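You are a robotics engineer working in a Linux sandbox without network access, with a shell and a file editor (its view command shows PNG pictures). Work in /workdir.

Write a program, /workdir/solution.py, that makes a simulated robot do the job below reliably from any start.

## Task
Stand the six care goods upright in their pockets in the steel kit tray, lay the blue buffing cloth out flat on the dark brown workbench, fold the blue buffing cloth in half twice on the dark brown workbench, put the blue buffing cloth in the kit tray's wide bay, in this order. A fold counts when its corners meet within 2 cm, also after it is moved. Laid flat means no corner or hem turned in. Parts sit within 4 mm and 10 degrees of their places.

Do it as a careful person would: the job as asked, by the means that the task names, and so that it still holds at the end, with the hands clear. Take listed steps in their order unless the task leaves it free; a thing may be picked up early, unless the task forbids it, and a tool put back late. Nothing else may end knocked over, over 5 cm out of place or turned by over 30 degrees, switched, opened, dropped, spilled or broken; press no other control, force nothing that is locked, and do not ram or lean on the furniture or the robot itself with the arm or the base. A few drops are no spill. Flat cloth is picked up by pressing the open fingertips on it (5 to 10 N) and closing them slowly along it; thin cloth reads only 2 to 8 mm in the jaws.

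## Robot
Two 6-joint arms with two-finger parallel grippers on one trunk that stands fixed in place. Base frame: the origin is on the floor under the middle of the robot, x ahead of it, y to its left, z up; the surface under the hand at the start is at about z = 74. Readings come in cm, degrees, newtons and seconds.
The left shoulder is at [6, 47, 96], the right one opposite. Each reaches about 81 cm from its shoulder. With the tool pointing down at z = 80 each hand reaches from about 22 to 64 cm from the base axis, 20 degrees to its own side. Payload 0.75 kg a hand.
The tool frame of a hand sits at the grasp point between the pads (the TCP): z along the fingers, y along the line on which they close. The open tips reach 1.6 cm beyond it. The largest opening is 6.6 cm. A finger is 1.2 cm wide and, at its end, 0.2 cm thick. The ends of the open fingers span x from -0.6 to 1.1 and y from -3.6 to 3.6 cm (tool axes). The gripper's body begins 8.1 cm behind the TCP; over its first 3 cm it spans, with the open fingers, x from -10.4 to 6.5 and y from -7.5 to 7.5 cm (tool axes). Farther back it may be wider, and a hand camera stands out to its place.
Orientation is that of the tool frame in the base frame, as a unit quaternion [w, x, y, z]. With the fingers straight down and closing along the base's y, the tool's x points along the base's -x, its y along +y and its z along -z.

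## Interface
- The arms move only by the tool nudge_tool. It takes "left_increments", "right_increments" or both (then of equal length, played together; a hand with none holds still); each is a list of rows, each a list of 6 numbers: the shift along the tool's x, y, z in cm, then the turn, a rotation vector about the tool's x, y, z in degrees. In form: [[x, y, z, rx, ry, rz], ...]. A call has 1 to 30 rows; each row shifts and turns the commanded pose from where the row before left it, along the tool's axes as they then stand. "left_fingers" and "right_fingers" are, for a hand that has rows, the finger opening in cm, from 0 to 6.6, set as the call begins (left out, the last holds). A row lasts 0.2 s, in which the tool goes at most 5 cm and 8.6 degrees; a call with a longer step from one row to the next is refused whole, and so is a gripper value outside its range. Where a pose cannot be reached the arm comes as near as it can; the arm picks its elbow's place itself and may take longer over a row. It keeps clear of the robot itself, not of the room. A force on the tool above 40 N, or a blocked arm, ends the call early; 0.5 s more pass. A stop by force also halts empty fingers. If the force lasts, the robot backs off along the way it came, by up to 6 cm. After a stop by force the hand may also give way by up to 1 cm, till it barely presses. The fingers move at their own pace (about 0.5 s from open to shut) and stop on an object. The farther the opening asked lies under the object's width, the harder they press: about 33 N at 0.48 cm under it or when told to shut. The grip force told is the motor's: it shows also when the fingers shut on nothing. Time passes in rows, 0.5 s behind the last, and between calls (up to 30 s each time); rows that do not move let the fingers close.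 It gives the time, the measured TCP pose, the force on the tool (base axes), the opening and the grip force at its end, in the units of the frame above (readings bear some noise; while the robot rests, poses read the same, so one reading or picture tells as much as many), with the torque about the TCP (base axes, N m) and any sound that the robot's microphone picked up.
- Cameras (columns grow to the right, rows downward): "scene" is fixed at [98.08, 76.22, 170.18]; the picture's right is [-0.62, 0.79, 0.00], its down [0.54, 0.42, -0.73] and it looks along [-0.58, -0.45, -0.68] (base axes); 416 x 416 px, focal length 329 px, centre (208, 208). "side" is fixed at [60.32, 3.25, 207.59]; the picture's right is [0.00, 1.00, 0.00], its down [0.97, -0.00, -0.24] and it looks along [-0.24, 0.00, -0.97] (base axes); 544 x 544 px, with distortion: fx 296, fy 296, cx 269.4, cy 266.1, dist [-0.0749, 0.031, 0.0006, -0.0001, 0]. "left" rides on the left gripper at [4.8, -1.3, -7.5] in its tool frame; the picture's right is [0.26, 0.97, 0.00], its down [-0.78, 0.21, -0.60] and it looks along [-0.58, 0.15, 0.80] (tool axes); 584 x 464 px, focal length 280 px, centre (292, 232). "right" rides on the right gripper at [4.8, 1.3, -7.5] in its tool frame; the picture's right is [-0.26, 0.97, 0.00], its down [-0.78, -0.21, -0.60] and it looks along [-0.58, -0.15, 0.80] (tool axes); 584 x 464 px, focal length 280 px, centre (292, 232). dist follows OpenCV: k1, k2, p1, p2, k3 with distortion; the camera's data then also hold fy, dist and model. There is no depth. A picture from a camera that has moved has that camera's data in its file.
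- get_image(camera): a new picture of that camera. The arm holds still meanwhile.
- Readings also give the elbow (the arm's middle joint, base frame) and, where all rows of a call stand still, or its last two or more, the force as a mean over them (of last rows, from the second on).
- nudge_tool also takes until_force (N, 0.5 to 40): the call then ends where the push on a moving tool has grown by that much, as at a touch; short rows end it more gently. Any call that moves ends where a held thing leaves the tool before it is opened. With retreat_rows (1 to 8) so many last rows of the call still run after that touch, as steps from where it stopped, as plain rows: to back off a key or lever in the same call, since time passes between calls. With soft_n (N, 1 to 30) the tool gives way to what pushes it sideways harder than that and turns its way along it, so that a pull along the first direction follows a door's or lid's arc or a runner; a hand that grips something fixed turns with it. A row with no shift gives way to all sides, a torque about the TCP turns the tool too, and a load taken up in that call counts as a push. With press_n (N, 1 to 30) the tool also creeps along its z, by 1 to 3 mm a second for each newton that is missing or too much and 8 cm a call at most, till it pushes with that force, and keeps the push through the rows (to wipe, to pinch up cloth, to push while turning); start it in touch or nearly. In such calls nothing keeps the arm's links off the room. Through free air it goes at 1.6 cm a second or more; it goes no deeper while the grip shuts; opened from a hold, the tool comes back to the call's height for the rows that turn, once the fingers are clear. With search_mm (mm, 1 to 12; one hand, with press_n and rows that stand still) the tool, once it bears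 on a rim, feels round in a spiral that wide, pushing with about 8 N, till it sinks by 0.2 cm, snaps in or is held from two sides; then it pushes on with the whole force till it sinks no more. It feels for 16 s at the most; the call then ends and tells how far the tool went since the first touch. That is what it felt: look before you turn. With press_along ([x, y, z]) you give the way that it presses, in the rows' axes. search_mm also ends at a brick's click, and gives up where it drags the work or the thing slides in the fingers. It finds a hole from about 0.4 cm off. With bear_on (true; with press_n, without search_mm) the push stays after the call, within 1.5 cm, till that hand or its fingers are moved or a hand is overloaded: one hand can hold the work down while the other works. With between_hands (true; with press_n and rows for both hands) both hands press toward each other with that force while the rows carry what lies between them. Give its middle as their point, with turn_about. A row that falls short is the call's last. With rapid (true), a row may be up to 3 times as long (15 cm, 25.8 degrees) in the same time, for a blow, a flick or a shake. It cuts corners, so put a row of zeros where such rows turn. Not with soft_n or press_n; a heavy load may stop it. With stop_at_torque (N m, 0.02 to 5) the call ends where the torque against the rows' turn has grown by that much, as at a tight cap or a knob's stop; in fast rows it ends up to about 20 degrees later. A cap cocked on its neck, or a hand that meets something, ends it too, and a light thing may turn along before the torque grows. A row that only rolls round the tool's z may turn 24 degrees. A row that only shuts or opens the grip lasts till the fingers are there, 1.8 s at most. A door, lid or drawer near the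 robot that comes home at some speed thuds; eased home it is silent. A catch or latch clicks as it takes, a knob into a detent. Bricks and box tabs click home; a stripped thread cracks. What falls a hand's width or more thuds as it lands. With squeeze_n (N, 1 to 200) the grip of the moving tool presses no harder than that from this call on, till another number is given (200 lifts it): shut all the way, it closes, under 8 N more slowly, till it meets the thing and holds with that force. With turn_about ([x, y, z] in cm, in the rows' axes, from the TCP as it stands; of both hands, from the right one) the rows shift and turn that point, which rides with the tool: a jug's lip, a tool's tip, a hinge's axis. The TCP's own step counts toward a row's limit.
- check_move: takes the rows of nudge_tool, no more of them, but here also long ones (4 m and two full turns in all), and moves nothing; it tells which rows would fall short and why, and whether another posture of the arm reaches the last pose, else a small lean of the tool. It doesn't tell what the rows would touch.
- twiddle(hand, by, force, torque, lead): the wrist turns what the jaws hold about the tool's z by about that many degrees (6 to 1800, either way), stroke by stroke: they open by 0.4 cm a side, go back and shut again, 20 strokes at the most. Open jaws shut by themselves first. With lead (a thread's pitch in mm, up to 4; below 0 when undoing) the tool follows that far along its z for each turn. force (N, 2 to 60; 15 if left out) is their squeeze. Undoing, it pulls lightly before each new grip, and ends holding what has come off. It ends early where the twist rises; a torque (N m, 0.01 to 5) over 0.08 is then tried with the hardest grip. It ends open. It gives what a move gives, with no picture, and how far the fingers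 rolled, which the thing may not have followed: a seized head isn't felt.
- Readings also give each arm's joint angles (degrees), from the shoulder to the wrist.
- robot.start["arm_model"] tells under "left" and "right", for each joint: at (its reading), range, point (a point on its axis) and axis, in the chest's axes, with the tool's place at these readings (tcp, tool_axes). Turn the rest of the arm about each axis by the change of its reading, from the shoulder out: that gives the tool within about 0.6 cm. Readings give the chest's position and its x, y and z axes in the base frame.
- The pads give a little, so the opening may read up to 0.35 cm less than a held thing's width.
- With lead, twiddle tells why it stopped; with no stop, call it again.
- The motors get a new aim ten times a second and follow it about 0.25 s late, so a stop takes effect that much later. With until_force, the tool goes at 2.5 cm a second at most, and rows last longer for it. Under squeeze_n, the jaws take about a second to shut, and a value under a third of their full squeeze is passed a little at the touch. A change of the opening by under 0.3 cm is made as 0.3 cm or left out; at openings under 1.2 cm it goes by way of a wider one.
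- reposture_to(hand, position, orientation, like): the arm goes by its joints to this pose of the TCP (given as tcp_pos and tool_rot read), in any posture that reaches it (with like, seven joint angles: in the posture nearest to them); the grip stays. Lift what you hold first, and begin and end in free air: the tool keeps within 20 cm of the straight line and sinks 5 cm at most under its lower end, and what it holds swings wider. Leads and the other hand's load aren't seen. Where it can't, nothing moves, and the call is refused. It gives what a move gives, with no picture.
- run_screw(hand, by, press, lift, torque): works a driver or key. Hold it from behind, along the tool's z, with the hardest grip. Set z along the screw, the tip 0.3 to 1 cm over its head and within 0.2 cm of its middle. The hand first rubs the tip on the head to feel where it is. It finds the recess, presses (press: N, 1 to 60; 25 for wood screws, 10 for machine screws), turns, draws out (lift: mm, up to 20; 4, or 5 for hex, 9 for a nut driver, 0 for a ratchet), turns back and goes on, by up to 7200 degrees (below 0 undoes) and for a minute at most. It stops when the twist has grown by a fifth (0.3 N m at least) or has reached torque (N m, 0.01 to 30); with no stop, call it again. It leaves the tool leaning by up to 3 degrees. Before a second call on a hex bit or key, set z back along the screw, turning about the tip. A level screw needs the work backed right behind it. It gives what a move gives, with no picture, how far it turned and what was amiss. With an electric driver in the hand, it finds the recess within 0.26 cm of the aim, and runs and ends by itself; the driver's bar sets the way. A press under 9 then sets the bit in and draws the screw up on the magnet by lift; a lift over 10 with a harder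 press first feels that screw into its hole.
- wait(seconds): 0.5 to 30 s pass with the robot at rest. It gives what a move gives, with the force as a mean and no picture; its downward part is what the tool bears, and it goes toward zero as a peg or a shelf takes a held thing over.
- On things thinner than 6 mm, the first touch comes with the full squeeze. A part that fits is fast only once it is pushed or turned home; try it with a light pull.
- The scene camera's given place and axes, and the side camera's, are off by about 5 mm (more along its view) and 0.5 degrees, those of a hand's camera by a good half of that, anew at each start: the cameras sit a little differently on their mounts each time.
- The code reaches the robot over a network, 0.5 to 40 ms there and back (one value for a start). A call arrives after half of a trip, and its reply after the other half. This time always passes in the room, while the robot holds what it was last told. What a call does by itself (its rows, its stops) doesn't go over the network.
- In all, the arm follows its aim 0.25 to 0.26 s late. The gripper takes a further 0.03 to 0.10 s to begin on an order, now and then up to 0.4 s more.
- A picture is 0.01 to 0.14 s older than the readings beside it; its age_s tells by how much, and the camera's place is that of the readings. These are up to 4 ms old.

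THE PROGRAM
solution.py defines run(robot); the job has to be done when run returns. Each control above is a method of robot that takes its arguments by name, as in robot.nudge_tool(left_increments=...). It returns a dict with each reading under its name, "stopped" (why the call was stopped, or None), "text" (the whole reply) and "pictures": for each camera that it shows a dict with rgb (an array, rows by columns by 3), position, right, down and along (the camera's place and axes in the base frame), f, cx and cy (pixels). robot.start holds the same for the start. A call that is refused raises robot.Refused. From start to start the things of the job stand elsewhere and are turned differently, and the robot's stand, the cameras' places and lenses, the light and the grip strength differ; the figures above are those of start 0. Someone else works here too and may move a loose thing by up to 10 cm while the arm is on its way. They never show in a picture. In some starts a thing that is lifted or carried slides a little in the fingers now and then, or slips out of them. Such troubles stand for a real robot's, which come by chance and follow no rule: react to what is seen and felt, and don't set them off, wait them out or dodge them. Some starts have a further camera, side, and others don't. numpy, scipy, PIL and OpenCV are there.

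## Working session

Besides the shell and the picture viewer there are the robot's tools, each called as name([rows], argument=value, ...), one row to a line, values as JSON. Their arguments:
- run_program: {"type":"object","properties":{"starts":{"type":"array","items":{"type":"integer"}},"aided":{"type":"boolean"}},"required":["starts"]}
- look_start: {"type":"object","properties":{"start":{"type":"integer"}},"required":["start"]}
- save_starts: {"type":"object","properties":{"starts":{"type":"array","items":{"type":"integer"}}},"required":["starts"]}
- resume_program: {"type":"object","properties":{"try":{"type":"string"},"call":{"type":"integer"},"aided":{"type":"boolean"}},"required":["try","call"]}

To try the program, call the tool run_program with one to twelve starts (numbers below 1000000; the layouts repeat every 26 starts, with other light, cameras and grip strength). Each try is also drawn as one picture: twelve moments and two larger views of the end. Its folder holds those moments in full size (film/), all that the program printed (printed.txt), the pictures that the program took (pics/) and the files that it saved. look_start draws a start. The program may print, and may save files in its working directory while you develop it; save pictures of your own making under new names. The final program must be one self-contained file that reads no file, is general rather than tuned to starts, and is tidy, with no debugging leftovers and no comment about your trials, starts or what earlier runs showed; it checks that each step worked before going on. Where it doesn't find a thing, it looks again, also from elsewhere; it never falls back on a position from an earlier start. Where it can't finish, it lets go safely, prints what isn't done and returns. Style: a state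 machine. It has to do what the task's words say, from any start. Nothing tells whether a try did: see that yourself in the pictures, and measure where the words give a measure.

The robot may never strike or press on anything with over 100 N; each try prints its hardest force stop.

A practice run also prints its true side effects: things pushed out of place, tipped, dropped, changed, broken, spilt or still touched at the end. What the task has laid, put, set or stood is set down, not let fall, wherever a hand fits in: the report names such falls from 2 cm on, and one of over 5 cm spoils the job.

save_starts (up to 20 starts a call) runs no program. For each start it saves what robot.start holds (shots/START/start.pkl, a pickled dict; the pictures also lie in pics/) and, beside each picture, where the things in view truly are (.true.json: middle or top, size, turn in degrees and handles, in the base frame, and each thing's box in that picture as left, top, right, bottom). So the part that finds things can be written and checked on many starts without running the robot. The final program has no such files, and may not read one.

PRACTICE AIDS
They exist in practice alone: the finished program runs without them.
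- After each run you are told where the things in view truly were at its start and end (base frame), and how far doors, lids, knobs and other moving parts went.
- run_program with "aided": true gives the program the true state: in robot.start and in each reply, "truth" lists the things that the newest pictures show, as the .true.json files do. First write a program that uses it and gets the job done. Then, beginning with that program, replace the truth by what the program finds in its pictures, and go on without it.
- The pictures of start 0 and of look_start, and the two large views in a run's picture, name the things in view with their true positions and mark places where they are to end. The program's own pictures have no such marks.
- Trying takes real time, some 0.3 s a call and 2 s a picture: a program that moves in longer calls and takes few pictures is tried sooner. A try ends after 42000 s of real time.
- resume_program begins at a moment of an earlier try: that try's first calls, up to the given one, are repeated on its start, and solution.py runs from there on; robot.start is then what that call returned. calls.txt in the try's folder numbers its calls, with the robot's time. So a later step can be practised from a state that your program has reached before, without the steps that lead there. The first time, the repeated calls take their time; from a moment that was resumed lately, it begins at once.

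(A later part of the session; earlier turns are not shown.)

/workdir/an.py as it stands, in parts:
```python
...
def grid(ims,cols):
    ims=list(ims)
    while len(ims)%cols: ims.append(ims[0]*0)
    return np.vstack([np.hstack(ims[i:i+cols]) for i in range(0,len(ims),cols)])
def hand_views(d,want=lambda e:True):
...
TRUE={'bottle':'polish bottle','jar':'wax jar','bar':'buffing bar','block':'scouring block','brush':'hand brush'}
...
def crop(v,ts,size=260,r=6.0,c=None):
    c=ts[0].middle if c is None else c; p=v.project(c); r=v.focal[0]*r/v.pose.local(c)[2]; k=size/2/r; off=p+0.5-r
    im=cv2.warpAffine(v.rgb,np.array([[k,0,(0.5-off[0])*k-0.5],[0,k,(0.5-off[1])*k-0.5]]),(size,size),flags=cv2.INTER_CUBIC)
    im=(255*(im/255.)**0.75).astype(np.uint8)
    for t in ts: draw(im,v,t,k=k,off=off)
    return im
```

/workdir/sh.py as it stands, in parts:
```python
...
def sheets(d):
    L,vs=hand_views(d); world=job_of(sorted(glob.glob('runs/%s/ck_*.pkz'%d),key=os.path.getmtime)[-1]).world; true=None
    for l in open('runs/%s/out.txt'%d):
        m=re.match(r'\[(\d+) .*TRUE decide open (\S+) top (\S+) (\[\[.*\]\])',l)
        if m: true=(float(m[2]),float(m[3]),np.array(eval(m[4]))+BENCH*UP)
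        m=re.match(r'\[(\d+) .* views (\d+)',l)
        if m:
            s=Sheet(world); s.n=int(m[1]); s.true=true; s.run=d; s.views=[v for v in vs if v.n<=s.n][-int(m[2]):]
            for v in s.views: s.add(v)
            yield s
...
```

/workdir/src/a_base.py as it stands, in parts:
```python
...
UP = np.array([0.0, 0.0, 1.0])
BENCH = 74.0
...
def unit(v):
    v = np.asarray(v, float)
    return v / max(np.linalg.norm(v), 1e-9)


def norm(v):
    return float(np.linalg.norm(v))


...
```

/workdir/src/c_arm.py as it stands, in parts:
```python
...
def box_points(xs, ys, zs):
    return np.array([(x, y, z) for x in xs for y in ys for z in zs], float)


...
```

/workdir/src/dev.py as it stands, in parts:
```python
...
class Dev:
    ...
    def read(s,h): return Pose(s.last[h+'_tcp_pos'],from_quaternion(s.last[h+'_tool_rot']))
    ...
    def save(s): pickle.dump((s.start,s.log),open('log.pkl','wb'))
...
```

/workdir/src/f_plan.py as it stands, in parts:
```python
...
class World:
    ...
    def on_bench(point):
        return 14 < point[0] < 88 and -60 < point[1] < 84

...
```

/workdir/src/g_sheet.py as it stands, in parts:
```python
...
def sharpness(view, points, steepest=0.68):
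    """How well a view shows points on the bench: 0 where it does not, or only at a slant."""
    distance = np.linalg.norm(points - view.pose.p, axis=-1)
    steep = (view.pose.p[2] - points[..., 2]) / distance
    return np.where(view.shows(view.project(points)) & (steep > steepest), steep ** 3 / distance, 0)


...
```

```bash
cd /workdir && cat > flats.py <<'E'
import sys,re,glob,numpy as np
np.set_printoptions(precision=1,suppress=True,floatmode='fixed')
for d in sorted(sum([glob.glob('runs/%s_start*'%r) for r in sys.argv[1:]],[])):
    print(d); act='';lay=None
    L=open(d+'/out.txt').read().split('\n')
    for i,l in enumerate(L):
        m=re.search(r' plan .* lay \[\s*(\S+)\s+(\S+)\s*\] (\S+) (\S+) hang .* (\w+)$',l)
        if m: act=m[5]+' %+d'%int(m[4]); lay=(float(m[3]),int(m[4])); leans=re.findall(r'\), (-?\d+), (-?[\d.]+)\)',l)
        if 'SWEEP' in l: act='sweep'
        m=re.search(r'span (\S+) lag',l)
        if m: span=m[1]
        m=re.match(r'\[(\d+) .*TRUE decide open (\S+) top (\S+) (\[\[.*\]\])',l)
        if m and float(m[2])>0.84 and lay:
            c=np.array(eval(m[4])); a=np.radians(lay[0]); u=np.array([np.cos(a),np.sin(a),0])*lay[1]; v=np.array([-np.sin(a),np.cos(a),0])
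            idx=[int(np.argmax(c@(s*u+t*v))) for s,t in((1,1),(1,-1),(-1,1),(-1,-1))]; p=c[idx]; D=lambda i,j:np.linalg.norm((p[i]-p[j])[:2])
            sh=[re.search(r'\] (\[.*\])$',x)[1].split('] ')[-1] for x in L[i:i+6] if 'shape' in x][-1:]
            print('%5s %-8s %s sp %s H %4.1f T %4.1f L %4.1f R %4.1f'%(m[1],act,m[2].ljust(4),span,38.8-D(0,1),38.8-D(2,3),29.2-D(0,2),29.2-D(1,3)),p[:,2],''.join(map(str,idx)),*sh,' '.join('%d/%d'%(int(y)-0,float(n)) for y,n in leans))
E
python3 flats.py 179 180
```

```text
runs/179_start38
  157 hem +1   0.88 sp 24.5 H  5.9 T  0.9 L  5.0 R -0.1 [0.1 0.6 0.1 0.1] 0312 [2.81 2.38 1.01] 4/18 4/0
  178 again -1 0.88 sp 24.5 H  1.4 T  5.4 L  4.9 R  0.9 [0.1 0.2 0.1 0.5] 1203 [2.69 1.37 1.01] 0/0 0/0
  217 again -1 0.99 sp 28.2 H -0.6 T -0.0 L -0.0 R -0.3 [0.1 0.1 0.1 0.6] 1203 [0.56 0.45 0.57] -1/0 -1/0
  288 hem +1   0.99 sp 32.7 H -0.1 T -0.3 L  0.1 R  0.2 [0.4 0.7 0.1 0.1] 0312 [0.47 0.61 0.74] -81/8 9/0
  361 hem +1   0.97 sp 32.8 H  0.1 T -0.1 L  0.1 R  0.9 [0.1 0.4 0.1 0.1] 0312 [0.59 0.53 0.57] -85/12 5/0
  545 hem -1   0.92 sp 30.8 H  1.8 T  1.5 L  1.9 R  5.2 [0.1 0.1 1.5 1.7] 1203 [1.57 1.5  1.15] 8/0 -15/0
  584 again +1 0.98 sp 29.7 H -0.3 T  0.1 L  0.2 R  0.7 [0.6 1.0 0.1 0.1] 0312 [0.52 0.55 0.38] -35/31 -12/0
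  657 hem +1   0.97 sp 32.5 H  0.0 T  0.9 L  2.5 R  1.0 [0.2 0.8 0.1 0.1] 0312 [0.7  1.48 0.66] -83/11 7/0
  689 hem +1   0.98 sp 32.5 H  0.1 T  0.6 L  1.5 R  0.7 [0.4 0.8 0.1 0.1] 0312 [0.46 0.94 0.57] -83/11 7/0
  724 hem +1   0.99 sp 32.5 H  0.1 T  0.7 L  1.4 R  0.8 [ 0.4  0.8  0.1 -0.5] 0312 [0.4  1.04 0.76] -83/11 7/0
  806 hem +1   0.99 sp 30.7 H  0.2 T -0.1 L  1.0 R  0.8 [1.4 0.3 0.1 0.1] 1203 [0.4  1.13 0.93] -4/19 -4/0
runs/179_start44
  164 hem -1   0.89 sp 25.9 H  1.1 T  7.4 L  4.5 R  2.5 [0.4 0.8 1.7 0.1] 2130 [2.03 2.07 0.38] 10/0 10/0
  207 again +1 0.97 sp 29.2 H  1.5 T  0.6 L  2.7 R  0.5 [2.0 0.1 1.1 0.1] 3021 [0.57 1.14 0.82] 3/0 3/0
  284 hem -1   0.99 sp 28.9 H  1.8 T  0.2 L  2.7 R -0.0 [0.1 0.1 0.1 0.9] 3021 [0.35 2.04 0.55] 0/0 0/0
  309 hem -1   0.99 sp 28.9 H  1.6 T  0.0 L  2.6 R -0.0 [-1.2  0.1  0.1  0.9] 3021 [0.6  1.87 0.46] 0/0 0/0
  343 over -1  0.87 sp 29.2 H  5.5 T  1.3 L 10.3 R  5.6 [1.0 1.5 1.7 0.1] 2130 [2.45 2.12 0.57] 3/0 3/1
  390 again +1 0.98 sp 32.5 H  1.5 T  0.2 L  2.7 R  0.3 [1.8 0.1 0.7 0.1] 3021 [0.63 1.99 0.57] 2/0 2/0
  417 again +1 0.99 sp 32.5 H  1.4 T -0.1 L  1.9 R  0.4 [1.9 0.1 0.7 0.1] 3021 [0.36 1.53 0.55] 2/0 2/0
  500 hem -1   0.98 sp 28.6 H  2.4 T  0.2 L  2.4 R  0.1 [0.1 0.2 0.1 0.8] 3021 [0.44 2.33 1.01] -2/0 -2/0
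  526 hem -1   0.98 sp 28.6 H  1.2 T  0.0 L  2.4 R  0.0 [-1.7  0.2  0.1  0.8] 3021 [0.63 2.23 0.46] -2/0 -2/0
  599 hem +1   0.95 sp 29.3 H  1.3 T  1.5 L  2.9 R -0.0 [1.6 0.5 0.5 0.1] 3021 [1.27 1.1  0.82] 0/0 0/0
  685 hem -1   0.97 sp 32.0 H  0.6 T -0.2 L  2.0 R  0.2 [2.4 0.1 0.1 0.8] 3021 [0.41 2.72 0.66] -5/0 -5/0
  710 hem -1   0.99 sp 32.0 H -0.4 T -0.4 L  0.7 R  0.2 [0.4 0.1 0.1 0.8] 3021 [0.56 0.71 0.66] -5/0 -5/0
runs/179_start46
  158 hem -1   0.97 sp 29.5 H -0.1 T -0.8 L  4.9 R -0.3 [0.1 0.1 0.1 0.1] 3021 [1.31 0.99 0.55] -34/9 -34/0
  189 again +1 0.89 sp 29.5 H -0.4 T  0.3 L  4.3 R  2.2 [ 0.1  0.1 -0.7 -3.3] 2130 [2.16 0.57 0.38] -1/12 -1/0
  227 again +1 0.99 sp 29.6 H -0.2 T -0.5 L -0.3 R  1.1 [0.1 0.1 0.1 0.1] 2130 [0.59 0.98 0.76] 0/0 0/0
  262 over +1  0.88 sp 31.0 H  6.1 T -0.4 L  5.9 R  2.0 [0.6 2.5 0.1 0.1] 3021 [1.95 2.68 0.57] 7/0 7/0
  273 again -1 0.88 sp 31.0 H -0.4 T  6.1 L  5.9 R  2.0 [0.1 0.1 0.6 2.5] 2130 [1.88 2.47 0.57] -23/-24 -1/0
  312 again +1 0.92 sp 32.1 H  7.1 T -0.0 L  4.9 R  3.0 [0.4 1.4 0.2 0.5] 3021 [1.28 4.42 0.57] 7/11 7/19
  350 over +1  0.85 sp 29.7 H  2.5 T -0.1 L  8.6 R  5.9 [0.3 1.4 0.1 0.1] 2130 [2.23 0.89 0.82] -1/0 -1/0
  569 hem -1   0.96 sp 30.7 H  2.2 T  2.9 L  3.3 R  3.1 [ 0.1 -0.1  0.1  0.3] 1203 [0.88 2.52 0.57] -64/6 26/20
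  594 hem -1   0.98 sp 30.7 H  1.6 T  2.2 L  3.2 R  3.4 [0.1 0.1 0.1 0.3] 1203 [0.67 2.03 0.46] -64/6 26/20
  617 hem -1   0.97 sp 30.7 H  1.7 T  2.1 L  3.1 R  3.4 [0.1 0.1 0.1 0.2] 1203 [0.58 1.99 0.38] -64/6 26/20
  641 hem -1   0.98 sp 30.7 H  1.9 T  2.1 L  3.1 R  3.3 [0.1 0.1 0.1 0.2] 1203 [0.46 2.03 0.46] -64/6 26/20
runs/179_start49
  192 hem -1   0.99 sp 30.1 H -0.8 T  0.4 L  0.2 R -0.1 [0.1 0.4 0.1 0.2] 0312 [0.85 0.57 0.57] 18/0 18/0
  205 hem -1   0.99 sp 30.1 H -0.8 T  0.4 L  0.2 R -0.1 [0.1 0.4 0.1 0.2] 0312 [1.16 0.58 0.66] 18/0 18/0
  218 hem -1   0.99 sp 30.1 H -0.8 T  0.4 L  0.2 R -0.1 [0.1 0.4 0.1 0.2] 0312 [0.84 0.65 0.66] 18/0 18/0
  231 hem -1   0.99 sp 30.1 H -0.8 T  0.4 L  0.2 R -0.1 [0.1 0.4 0.1 0.2] 0312 [0.88 0.58 0.66] 18/0 18/0
  244 hem -1   0.99 sp 30.1 H -0.8 T  0.4 L  0.2 R -0.1 [0.1 0.4 0.1 0.2] 0312 [0.9  0.52 0.57] 18/0 18/0
  651 hem -1   0.86 sp 26.5 H  6.5 T  3.4 L  1.6 R  4.7 [0.1 2.0 1.2 0.8] 3021 [2.37 2.31 0.57] -39/7 29/20
  700 hem +1   0.86 sp 31.3 H  3.4 T  7.4 L  0.7 R  4.5 [0.1 0.4 0.1 1.5] 2130 [2.31 1.71 0.66] -8/26 172/0
  737 again -1 0.97 sp 31.6 H  0.3 T  3.0 L  1.1 R  2.8 [0.1 0.1 0.1 0.1] 3021 [0.97 2.55 0.46] 5/0 5/0
  756 again -1 0.98 sp 31.6 H -0.5 T  2.3 L  0.2 R  2.2 [0.1 0.1 0.1 0.1] 3021 [0.58 1.96 0.46] 5/0 5/0
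  777 again -1 0.98 sp 31.6 H -0.3 T  2.3 L  0.1 R  2.2 [0.1 0.1 0.1 0.1] 3021 [0.5  1.84 0.57] 5/0 5/0
  788 again -1 0.98 sp 31.6 H -0.3 T  2.3 L  0.1 R  2.2 [0.1 0.1 0.1 0.1] 3021 [0.58 1.52 0.38] 5/0 5/0
  808 again -1 0.98 sp 31.6 H -0.4 T  2.2 L  0.2 R  2.2 [0.1 0.1 0.1 0.1] 3021 [0.63 1.77 0.38] 5/0 5/0
runs/180_start28
  427 hem -1   0.96 sp 32.3 H  1.0 T -0.7 L  0.0 R  4.3 [ 0.1 -0.8  0.6  0.1] 0312 [1.43 1.36 0.96] -64/32 26/20
  463 again +1 0.96 sp 30.8 H  6.0 T  0.3 L  2.7 R  0.4 [0.1 0.1 0.1 0.1] 1203 [0.61 4.48 0.38] -7/30 -7/0
  478 again +1 0.96 sp 30.8 H  6.0 T  0.3 L  2.7 R  0.4 [0.1 0.1 0.1 0.1] 1203 [0.6  4.48 0.38] -7/30 -7/0
  507 sweep    0.92 sp 30.8 H  7.6 T -0.0 L  4.1 R  0.2 [0.1 0.1 0.1 0.1] 1203 [1.42 2.33 0.96] -7/30 -7/0
  544 again -1 0.99 sp 30.7 H -0.7 T  2.9 L  1.8 R  0.1 [0.1 0.1 0.1 0.1] 0312 [0.38 1.61 0.27] 1/0 1/0
  571 sweep    0.94 sp 30.7 H -0.0 T  4.4 L  2.3 R  0.2 [0.1 0.1 0.1 0.1] 0312 [1.11 1.01 0.57] 1/0 1/0
  645 hem -1   0.97 sp 29.0 H  1.3 T -0.6 L  2.6 R  0.3 [0.1 0.1 0.7 0.8] 1203 [0.96 2.46 0.76] 1/0 1/0
  684 over -1  0.85 sp 30.8 H  2.9 T -0.4 L  9.0 R  8.4 [0.3 0.8 0.1 0.1] 0312 [2.26 1.34 0.57] 3/22 3/0
  720 again +1 0.89 sp 29.9 H  1.2 T  2.2 L  8.7 R  0.3 [0.1 0.1 0.2 0.1] 1203 [2.1  1.38 0.82] 1/14 1/0
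  755 again -1 0.91 sp 27.6 H  1.5 T  0.7 L  5.2 R  1.7 [0.2 0.1 0.1 0.1] 0312 [1.31 1.23 0.57] -7/0 -7/0
  838 hem +1   1.0  sp 31.3 H -0.1 T -0.1 L  0.6 R  1.0 [0.1 1.4 0.7 0.2] 0312 [0.35 0.77 0.76] 8/10 8/0
 1047 hem -1   0.86 sp 27.7 H  5.3 T  3.2 L  2.6 R  3.8 [1.6 0.1 0.1 0.1] 1203 [2.23 3.18 1.29] -26/27 -26/0
 1087 again +1 0.9  sp 27.3 H  2.8 T  3.2 L  1.7 R  3.5 [0.1 0.1 2.2 0.1] 0312 [1.93 3.21 0.76] 4/8 4/0
 1128 again -1 0.93 sp 31.2 H  1.9 T  0.5 L  2.1 R  2.7 [1.3 0.1 0.1 0.3] 1203 [2.11 3.01 0.85] -1/0 -1/0
 1202 hem -1   0.98 sp 29.2 H -0.5 T  1.9 L  2.2 R  1.3 [0.2 0.1 0.1 0.1] 0312 [0.32 2.3  1.15] -4/0 -4/0
 1230 sweep    0.93 sp 29.2 H -0.0 T  2.6 L  3.1 R  0.7 [0.3 0.1 0.1 0.1] 0312 [1.4  1.19 0.76] -4/0 -4/0
runs/180_start30
  714 hem -1   0.88 sp 29.7 H  0.8 T  0.8 L  8.2 R  0.3 [1.9 1.3 0.1 0.1] 2130 [2.57 0.99 0.76] -61/20 -38/0
  750 again +1 0.93 sp 30.8 H  2.3 T  0.2 L  0.7 R  1.2 [0.1 0.1 0.2 1.5] 3021 [1.27 1.03 0.93] 23/0 23/5
  780 sweep    0.95 sp 30.8 H -0.3 T  1.5 L  0.1 R  1.4 [0.1 0.1 0.2 1.5] 3021 [1.28 0.65 0.46] 23/0 23/5
  853 hem +1   0.92 sp 32.7 H  3.1 T  1.0 L  1.9 R  2.1 [0.1 0.1 0.1 1.6] 3021 [1.58 0.93 1.72] -91/18 -1/0
  892 again -1 0.98 sp 30.9 H  0.6 T  1.0 L  0.4 R  1.2 [0.1 1.2 0.1 0.1] 2130 [0.61 0.93 0.46] 19/0 19/0
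  923 sweep    0.93 sp 30.9 H  1.3 T  1.0 L  0.4 R  2.1 [0.1 1.1 0.1 0.1] 2130 [1.53 0.98 0.82] 19/0 19/0
  962 again +1 0.94 sp 32.3 H  1.5 T  0.7 L  1.7 R  3.3 [0.1 0.1 0.3 1.3] 3021 [1.87 0.93 1.01] 13/13 103/-24
 1032 hem -1   0.98 sp 32.2 H  0.2 T -0.3 L  0.9 R  1.7 [1.2 0.4 0.3 0.1] 3021 [0.9  1.04 0.46] 12/0 124/20
 1052 over -1  0.98 sp 32.2 H  0.2 T -0.3 L  0.9 R  1.7 [1.2 0.4 0.3 0.1] 3021 [0.94 0.95 0.55] 13/16 13/0
 1138 hem +1   0.88 sp 27.5 H 11.2 T  1.0 L  3.1 R  2.3 [0.1 1.3 0.6 1.2] 3021 [2.03 3.83 0.82] 14/14 14/30
 1174 again -1 0.94 sp 27.9 H  0.5 T  2.2 L  1.2 R  2.7 [0.4 1.4 0.1 0.1] 2130 [1.23 1.78 0.66] 10/0 55/0
 1204 sweep    0.96 sp 27.9 H  0.8 T  1.3 L  0.8 R  0.9 [0.5 1.2 0.1 0.1] 2130 [0.81 1.49 0.55] 10/0 55/0
 1247 over -1  0.85 sp 32.5 H  6.4 T -0.2 L  6.6 R  8.5 [0.2 0.6 0.1 0.1] 3021 [2.52 2.09 0.57] 16/16 106/-12
runs/180_start32
  782 hem +1   0.93 sp 29.8 H  1.3 T -0.4 L  0.3 R  4.6 [0.3 0.8 0.1 0.1] 0312 [1.39 2.21 1.15] -4/19 176/0
  860 hem -1   0.94 sp 30.9 H -0.5 T  1.7 L  5.0 R  0.0 [0.3 0.1 0.1 0.1] 0312 [2.14 1.88 1.15] 26/0 26/0
  900 again +1 0.95 sp 31.3 H -0.5 T -0.1 L  3.0 R  0.2 [0.6 0.1 0.1 0.1] 1203 [1.64 1.57 0.85] 2/16 137/20
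  940 again -1 0.95 sp 30.8 H -0.2 T  0.3 L  3.1 R  0.5 [0.4 0.1 0.5 0.1] 0312 [1.84 1.67 0.96] 6/0 6/0
 1010 hem +1   0.95 sp 30.1 H  0.8 T -0.3 L  1.6 R  0.9 [1.3 1.3 0.1 0.8] 0312 [0.99 1.16 0.66] 202/20 0/0
 1084 hem +1   0.96 sp 32.8 H  1.0 T -0.4 L  0.8 R  1.0 [0.7 0.5 0.1 0.3] 0312 [0.74 1.34 1.04] -91/17 -1/0
 1163 hem +1   0.97 sp 32.3 H  1.6 T -0.4 L  0.9 R  0.3 [1.1 0.2 0.1 0.6] 0312 [0.68 2.12 1.29] -93/22 -3/0
 1247 hem +1   0.9  sp 32.4 H  4.7 T -0.4 L  1.4 R  0.6 [0.6 0.3 0.1 0.1] 1203 [2.18 1.29 1.01] -78/2 12/0
 1284 again -1 0.99 sp 29.7 H -0.4 T -0.4 L  0.4 R  1.1 [0.1 0.1 1.2 0.1] 0312 [0.47 0.98 0.74] 14/0 14/0
 1313 sweep    0.94 sp 29.7 H  1.5 T -0.0 L  0.6 R  1.2 [0.1 0.1 1.0 0.1] 0312 [1.52 1.   0.74] 14/0 14/0
 1354 again +1 0.97 sp 32.5 H -0.3 T -0.2 L  0.9 R  0.6 [0.8 0.1 0.1 0.1] 1203 [0.72 0.55 0.55] 20/9 132/10
runs/180_start39
  919 hem -1   0.85 sp 25.1 H 12.7 T  4.8 L  0.2 R -0.2 [0.2 0.1 0.2 0.5] 0312 [3.41 0.81 0.76] 12/0 12/0
  963 again +1 0.91 sp 27.2 H  2.6 T  0.3 L  3.0 R -0.1 [0.1 0.1 0.1 0.1] 1203 [2.09 0.71 0.46] 19/5 19/8
 1001 again -1 0.9  sp 28.1 H -0.2 T  4.3 L  2.0 R  0.5 [0.1 0.1 0.1 0.1] 0312 [2.   0.54 0.76] 17/0 17/0
 1073 hem +1   0.9  sp 28.9 H  1.9 T  1.0 L  0.4 R  6.0 [1.0 0.4 0.8 0.1] 0312 [2.04 0.96 0.57] 27/0 27/3
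 1114 again -1 1.0  sp 28.9 H -0.3 T  0.5 L  0.0 R  0.5 [1.4 0.1 1.0 1.6] 1203 [0.27 0.46 0.38] 22/0 22/0
 1269 hem +1   0.92 sp 29.7 H  2.8 T  5.5 L  0.3 R  8.7 [0.7 0.1 0.6 0.1] 0312 [1.13 4.89 0.55] -3/8 -3/0
 1347 hem -1   0.91 sp 26.6 H  6.0 T -0.2 L  1.0 R  3.7 [0.1 0.6 0.2 0.7] 0312 [1.86 2.08 1.53] 11/0 11/0
 1381 again +1 0.92 sp 26.0 H  3.4 T  0.5 L  3.0 R  0.9 [0.7 0.6 0.1 0.9] 1203 [1.86 1.29 1.15] 14/12 -9/30
 1418 again -1 0.89 sp 26.8 H  3.9 T  1.0 L  0.5 R  4.5 [0.3 0.1 1.0 0.2] 0312 [2.79 0.85 0.82] 15/0 15/0
```

```bash
cd /workdir && cat > fl.py <<'E'
exec(open('sh.py').read())
want={}
for a in sys.argv[1:]:
    d,n,c=a.split(':'); want.setdefault(d,[]).append((int(n),int(c)))
ims=[]
for d,items in want.items():
    d=d.replace('.','_start'); txt=open('runs/%s/out.txt'%d).read()
    L,vs=hand_views(d,lambda e:any(n-14<e['n']<=n for n,_ in items))
    for n,c in items:
        m=re.search(r'\[%d \d+s\] TRUE decide open (\S+) top (\S+) (\[\[.*\]\])'%n,txt); C=np.array(eval(m[3]))+BENCH*UP
        p=on_bench(C[c]+3*unit(C.mean(0)-C[c]))
        v=max([v for v in vs if n-14<v.n<=n],key=lambda v:sharpness(v,p+box_points((-6,0,6),(-6,0,6),(0,))).sum())
        im=crop(v,[],320,10,p); cv2.putText(im,'%s@%d c%d top %s'%(d[-2:],n,c,m[2]),(2,14),0,0.5,(255,255,0)); ims.append(im)
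save('a.jpg',grid(ims,5))
E
python3 fl.py 180.32:860:1 180.32:900:1 180.32:940:1 180.32:782:3 180.32:1247:2 180.39:919:0 180.39:963:1 180.39:1001:1 180.39:1073:2 180.39:1381:1 180.28:720:1 180.28:720:0 180.28:755:0 180.30:962:1 180.30:853:0
```

```text
(no output)
```

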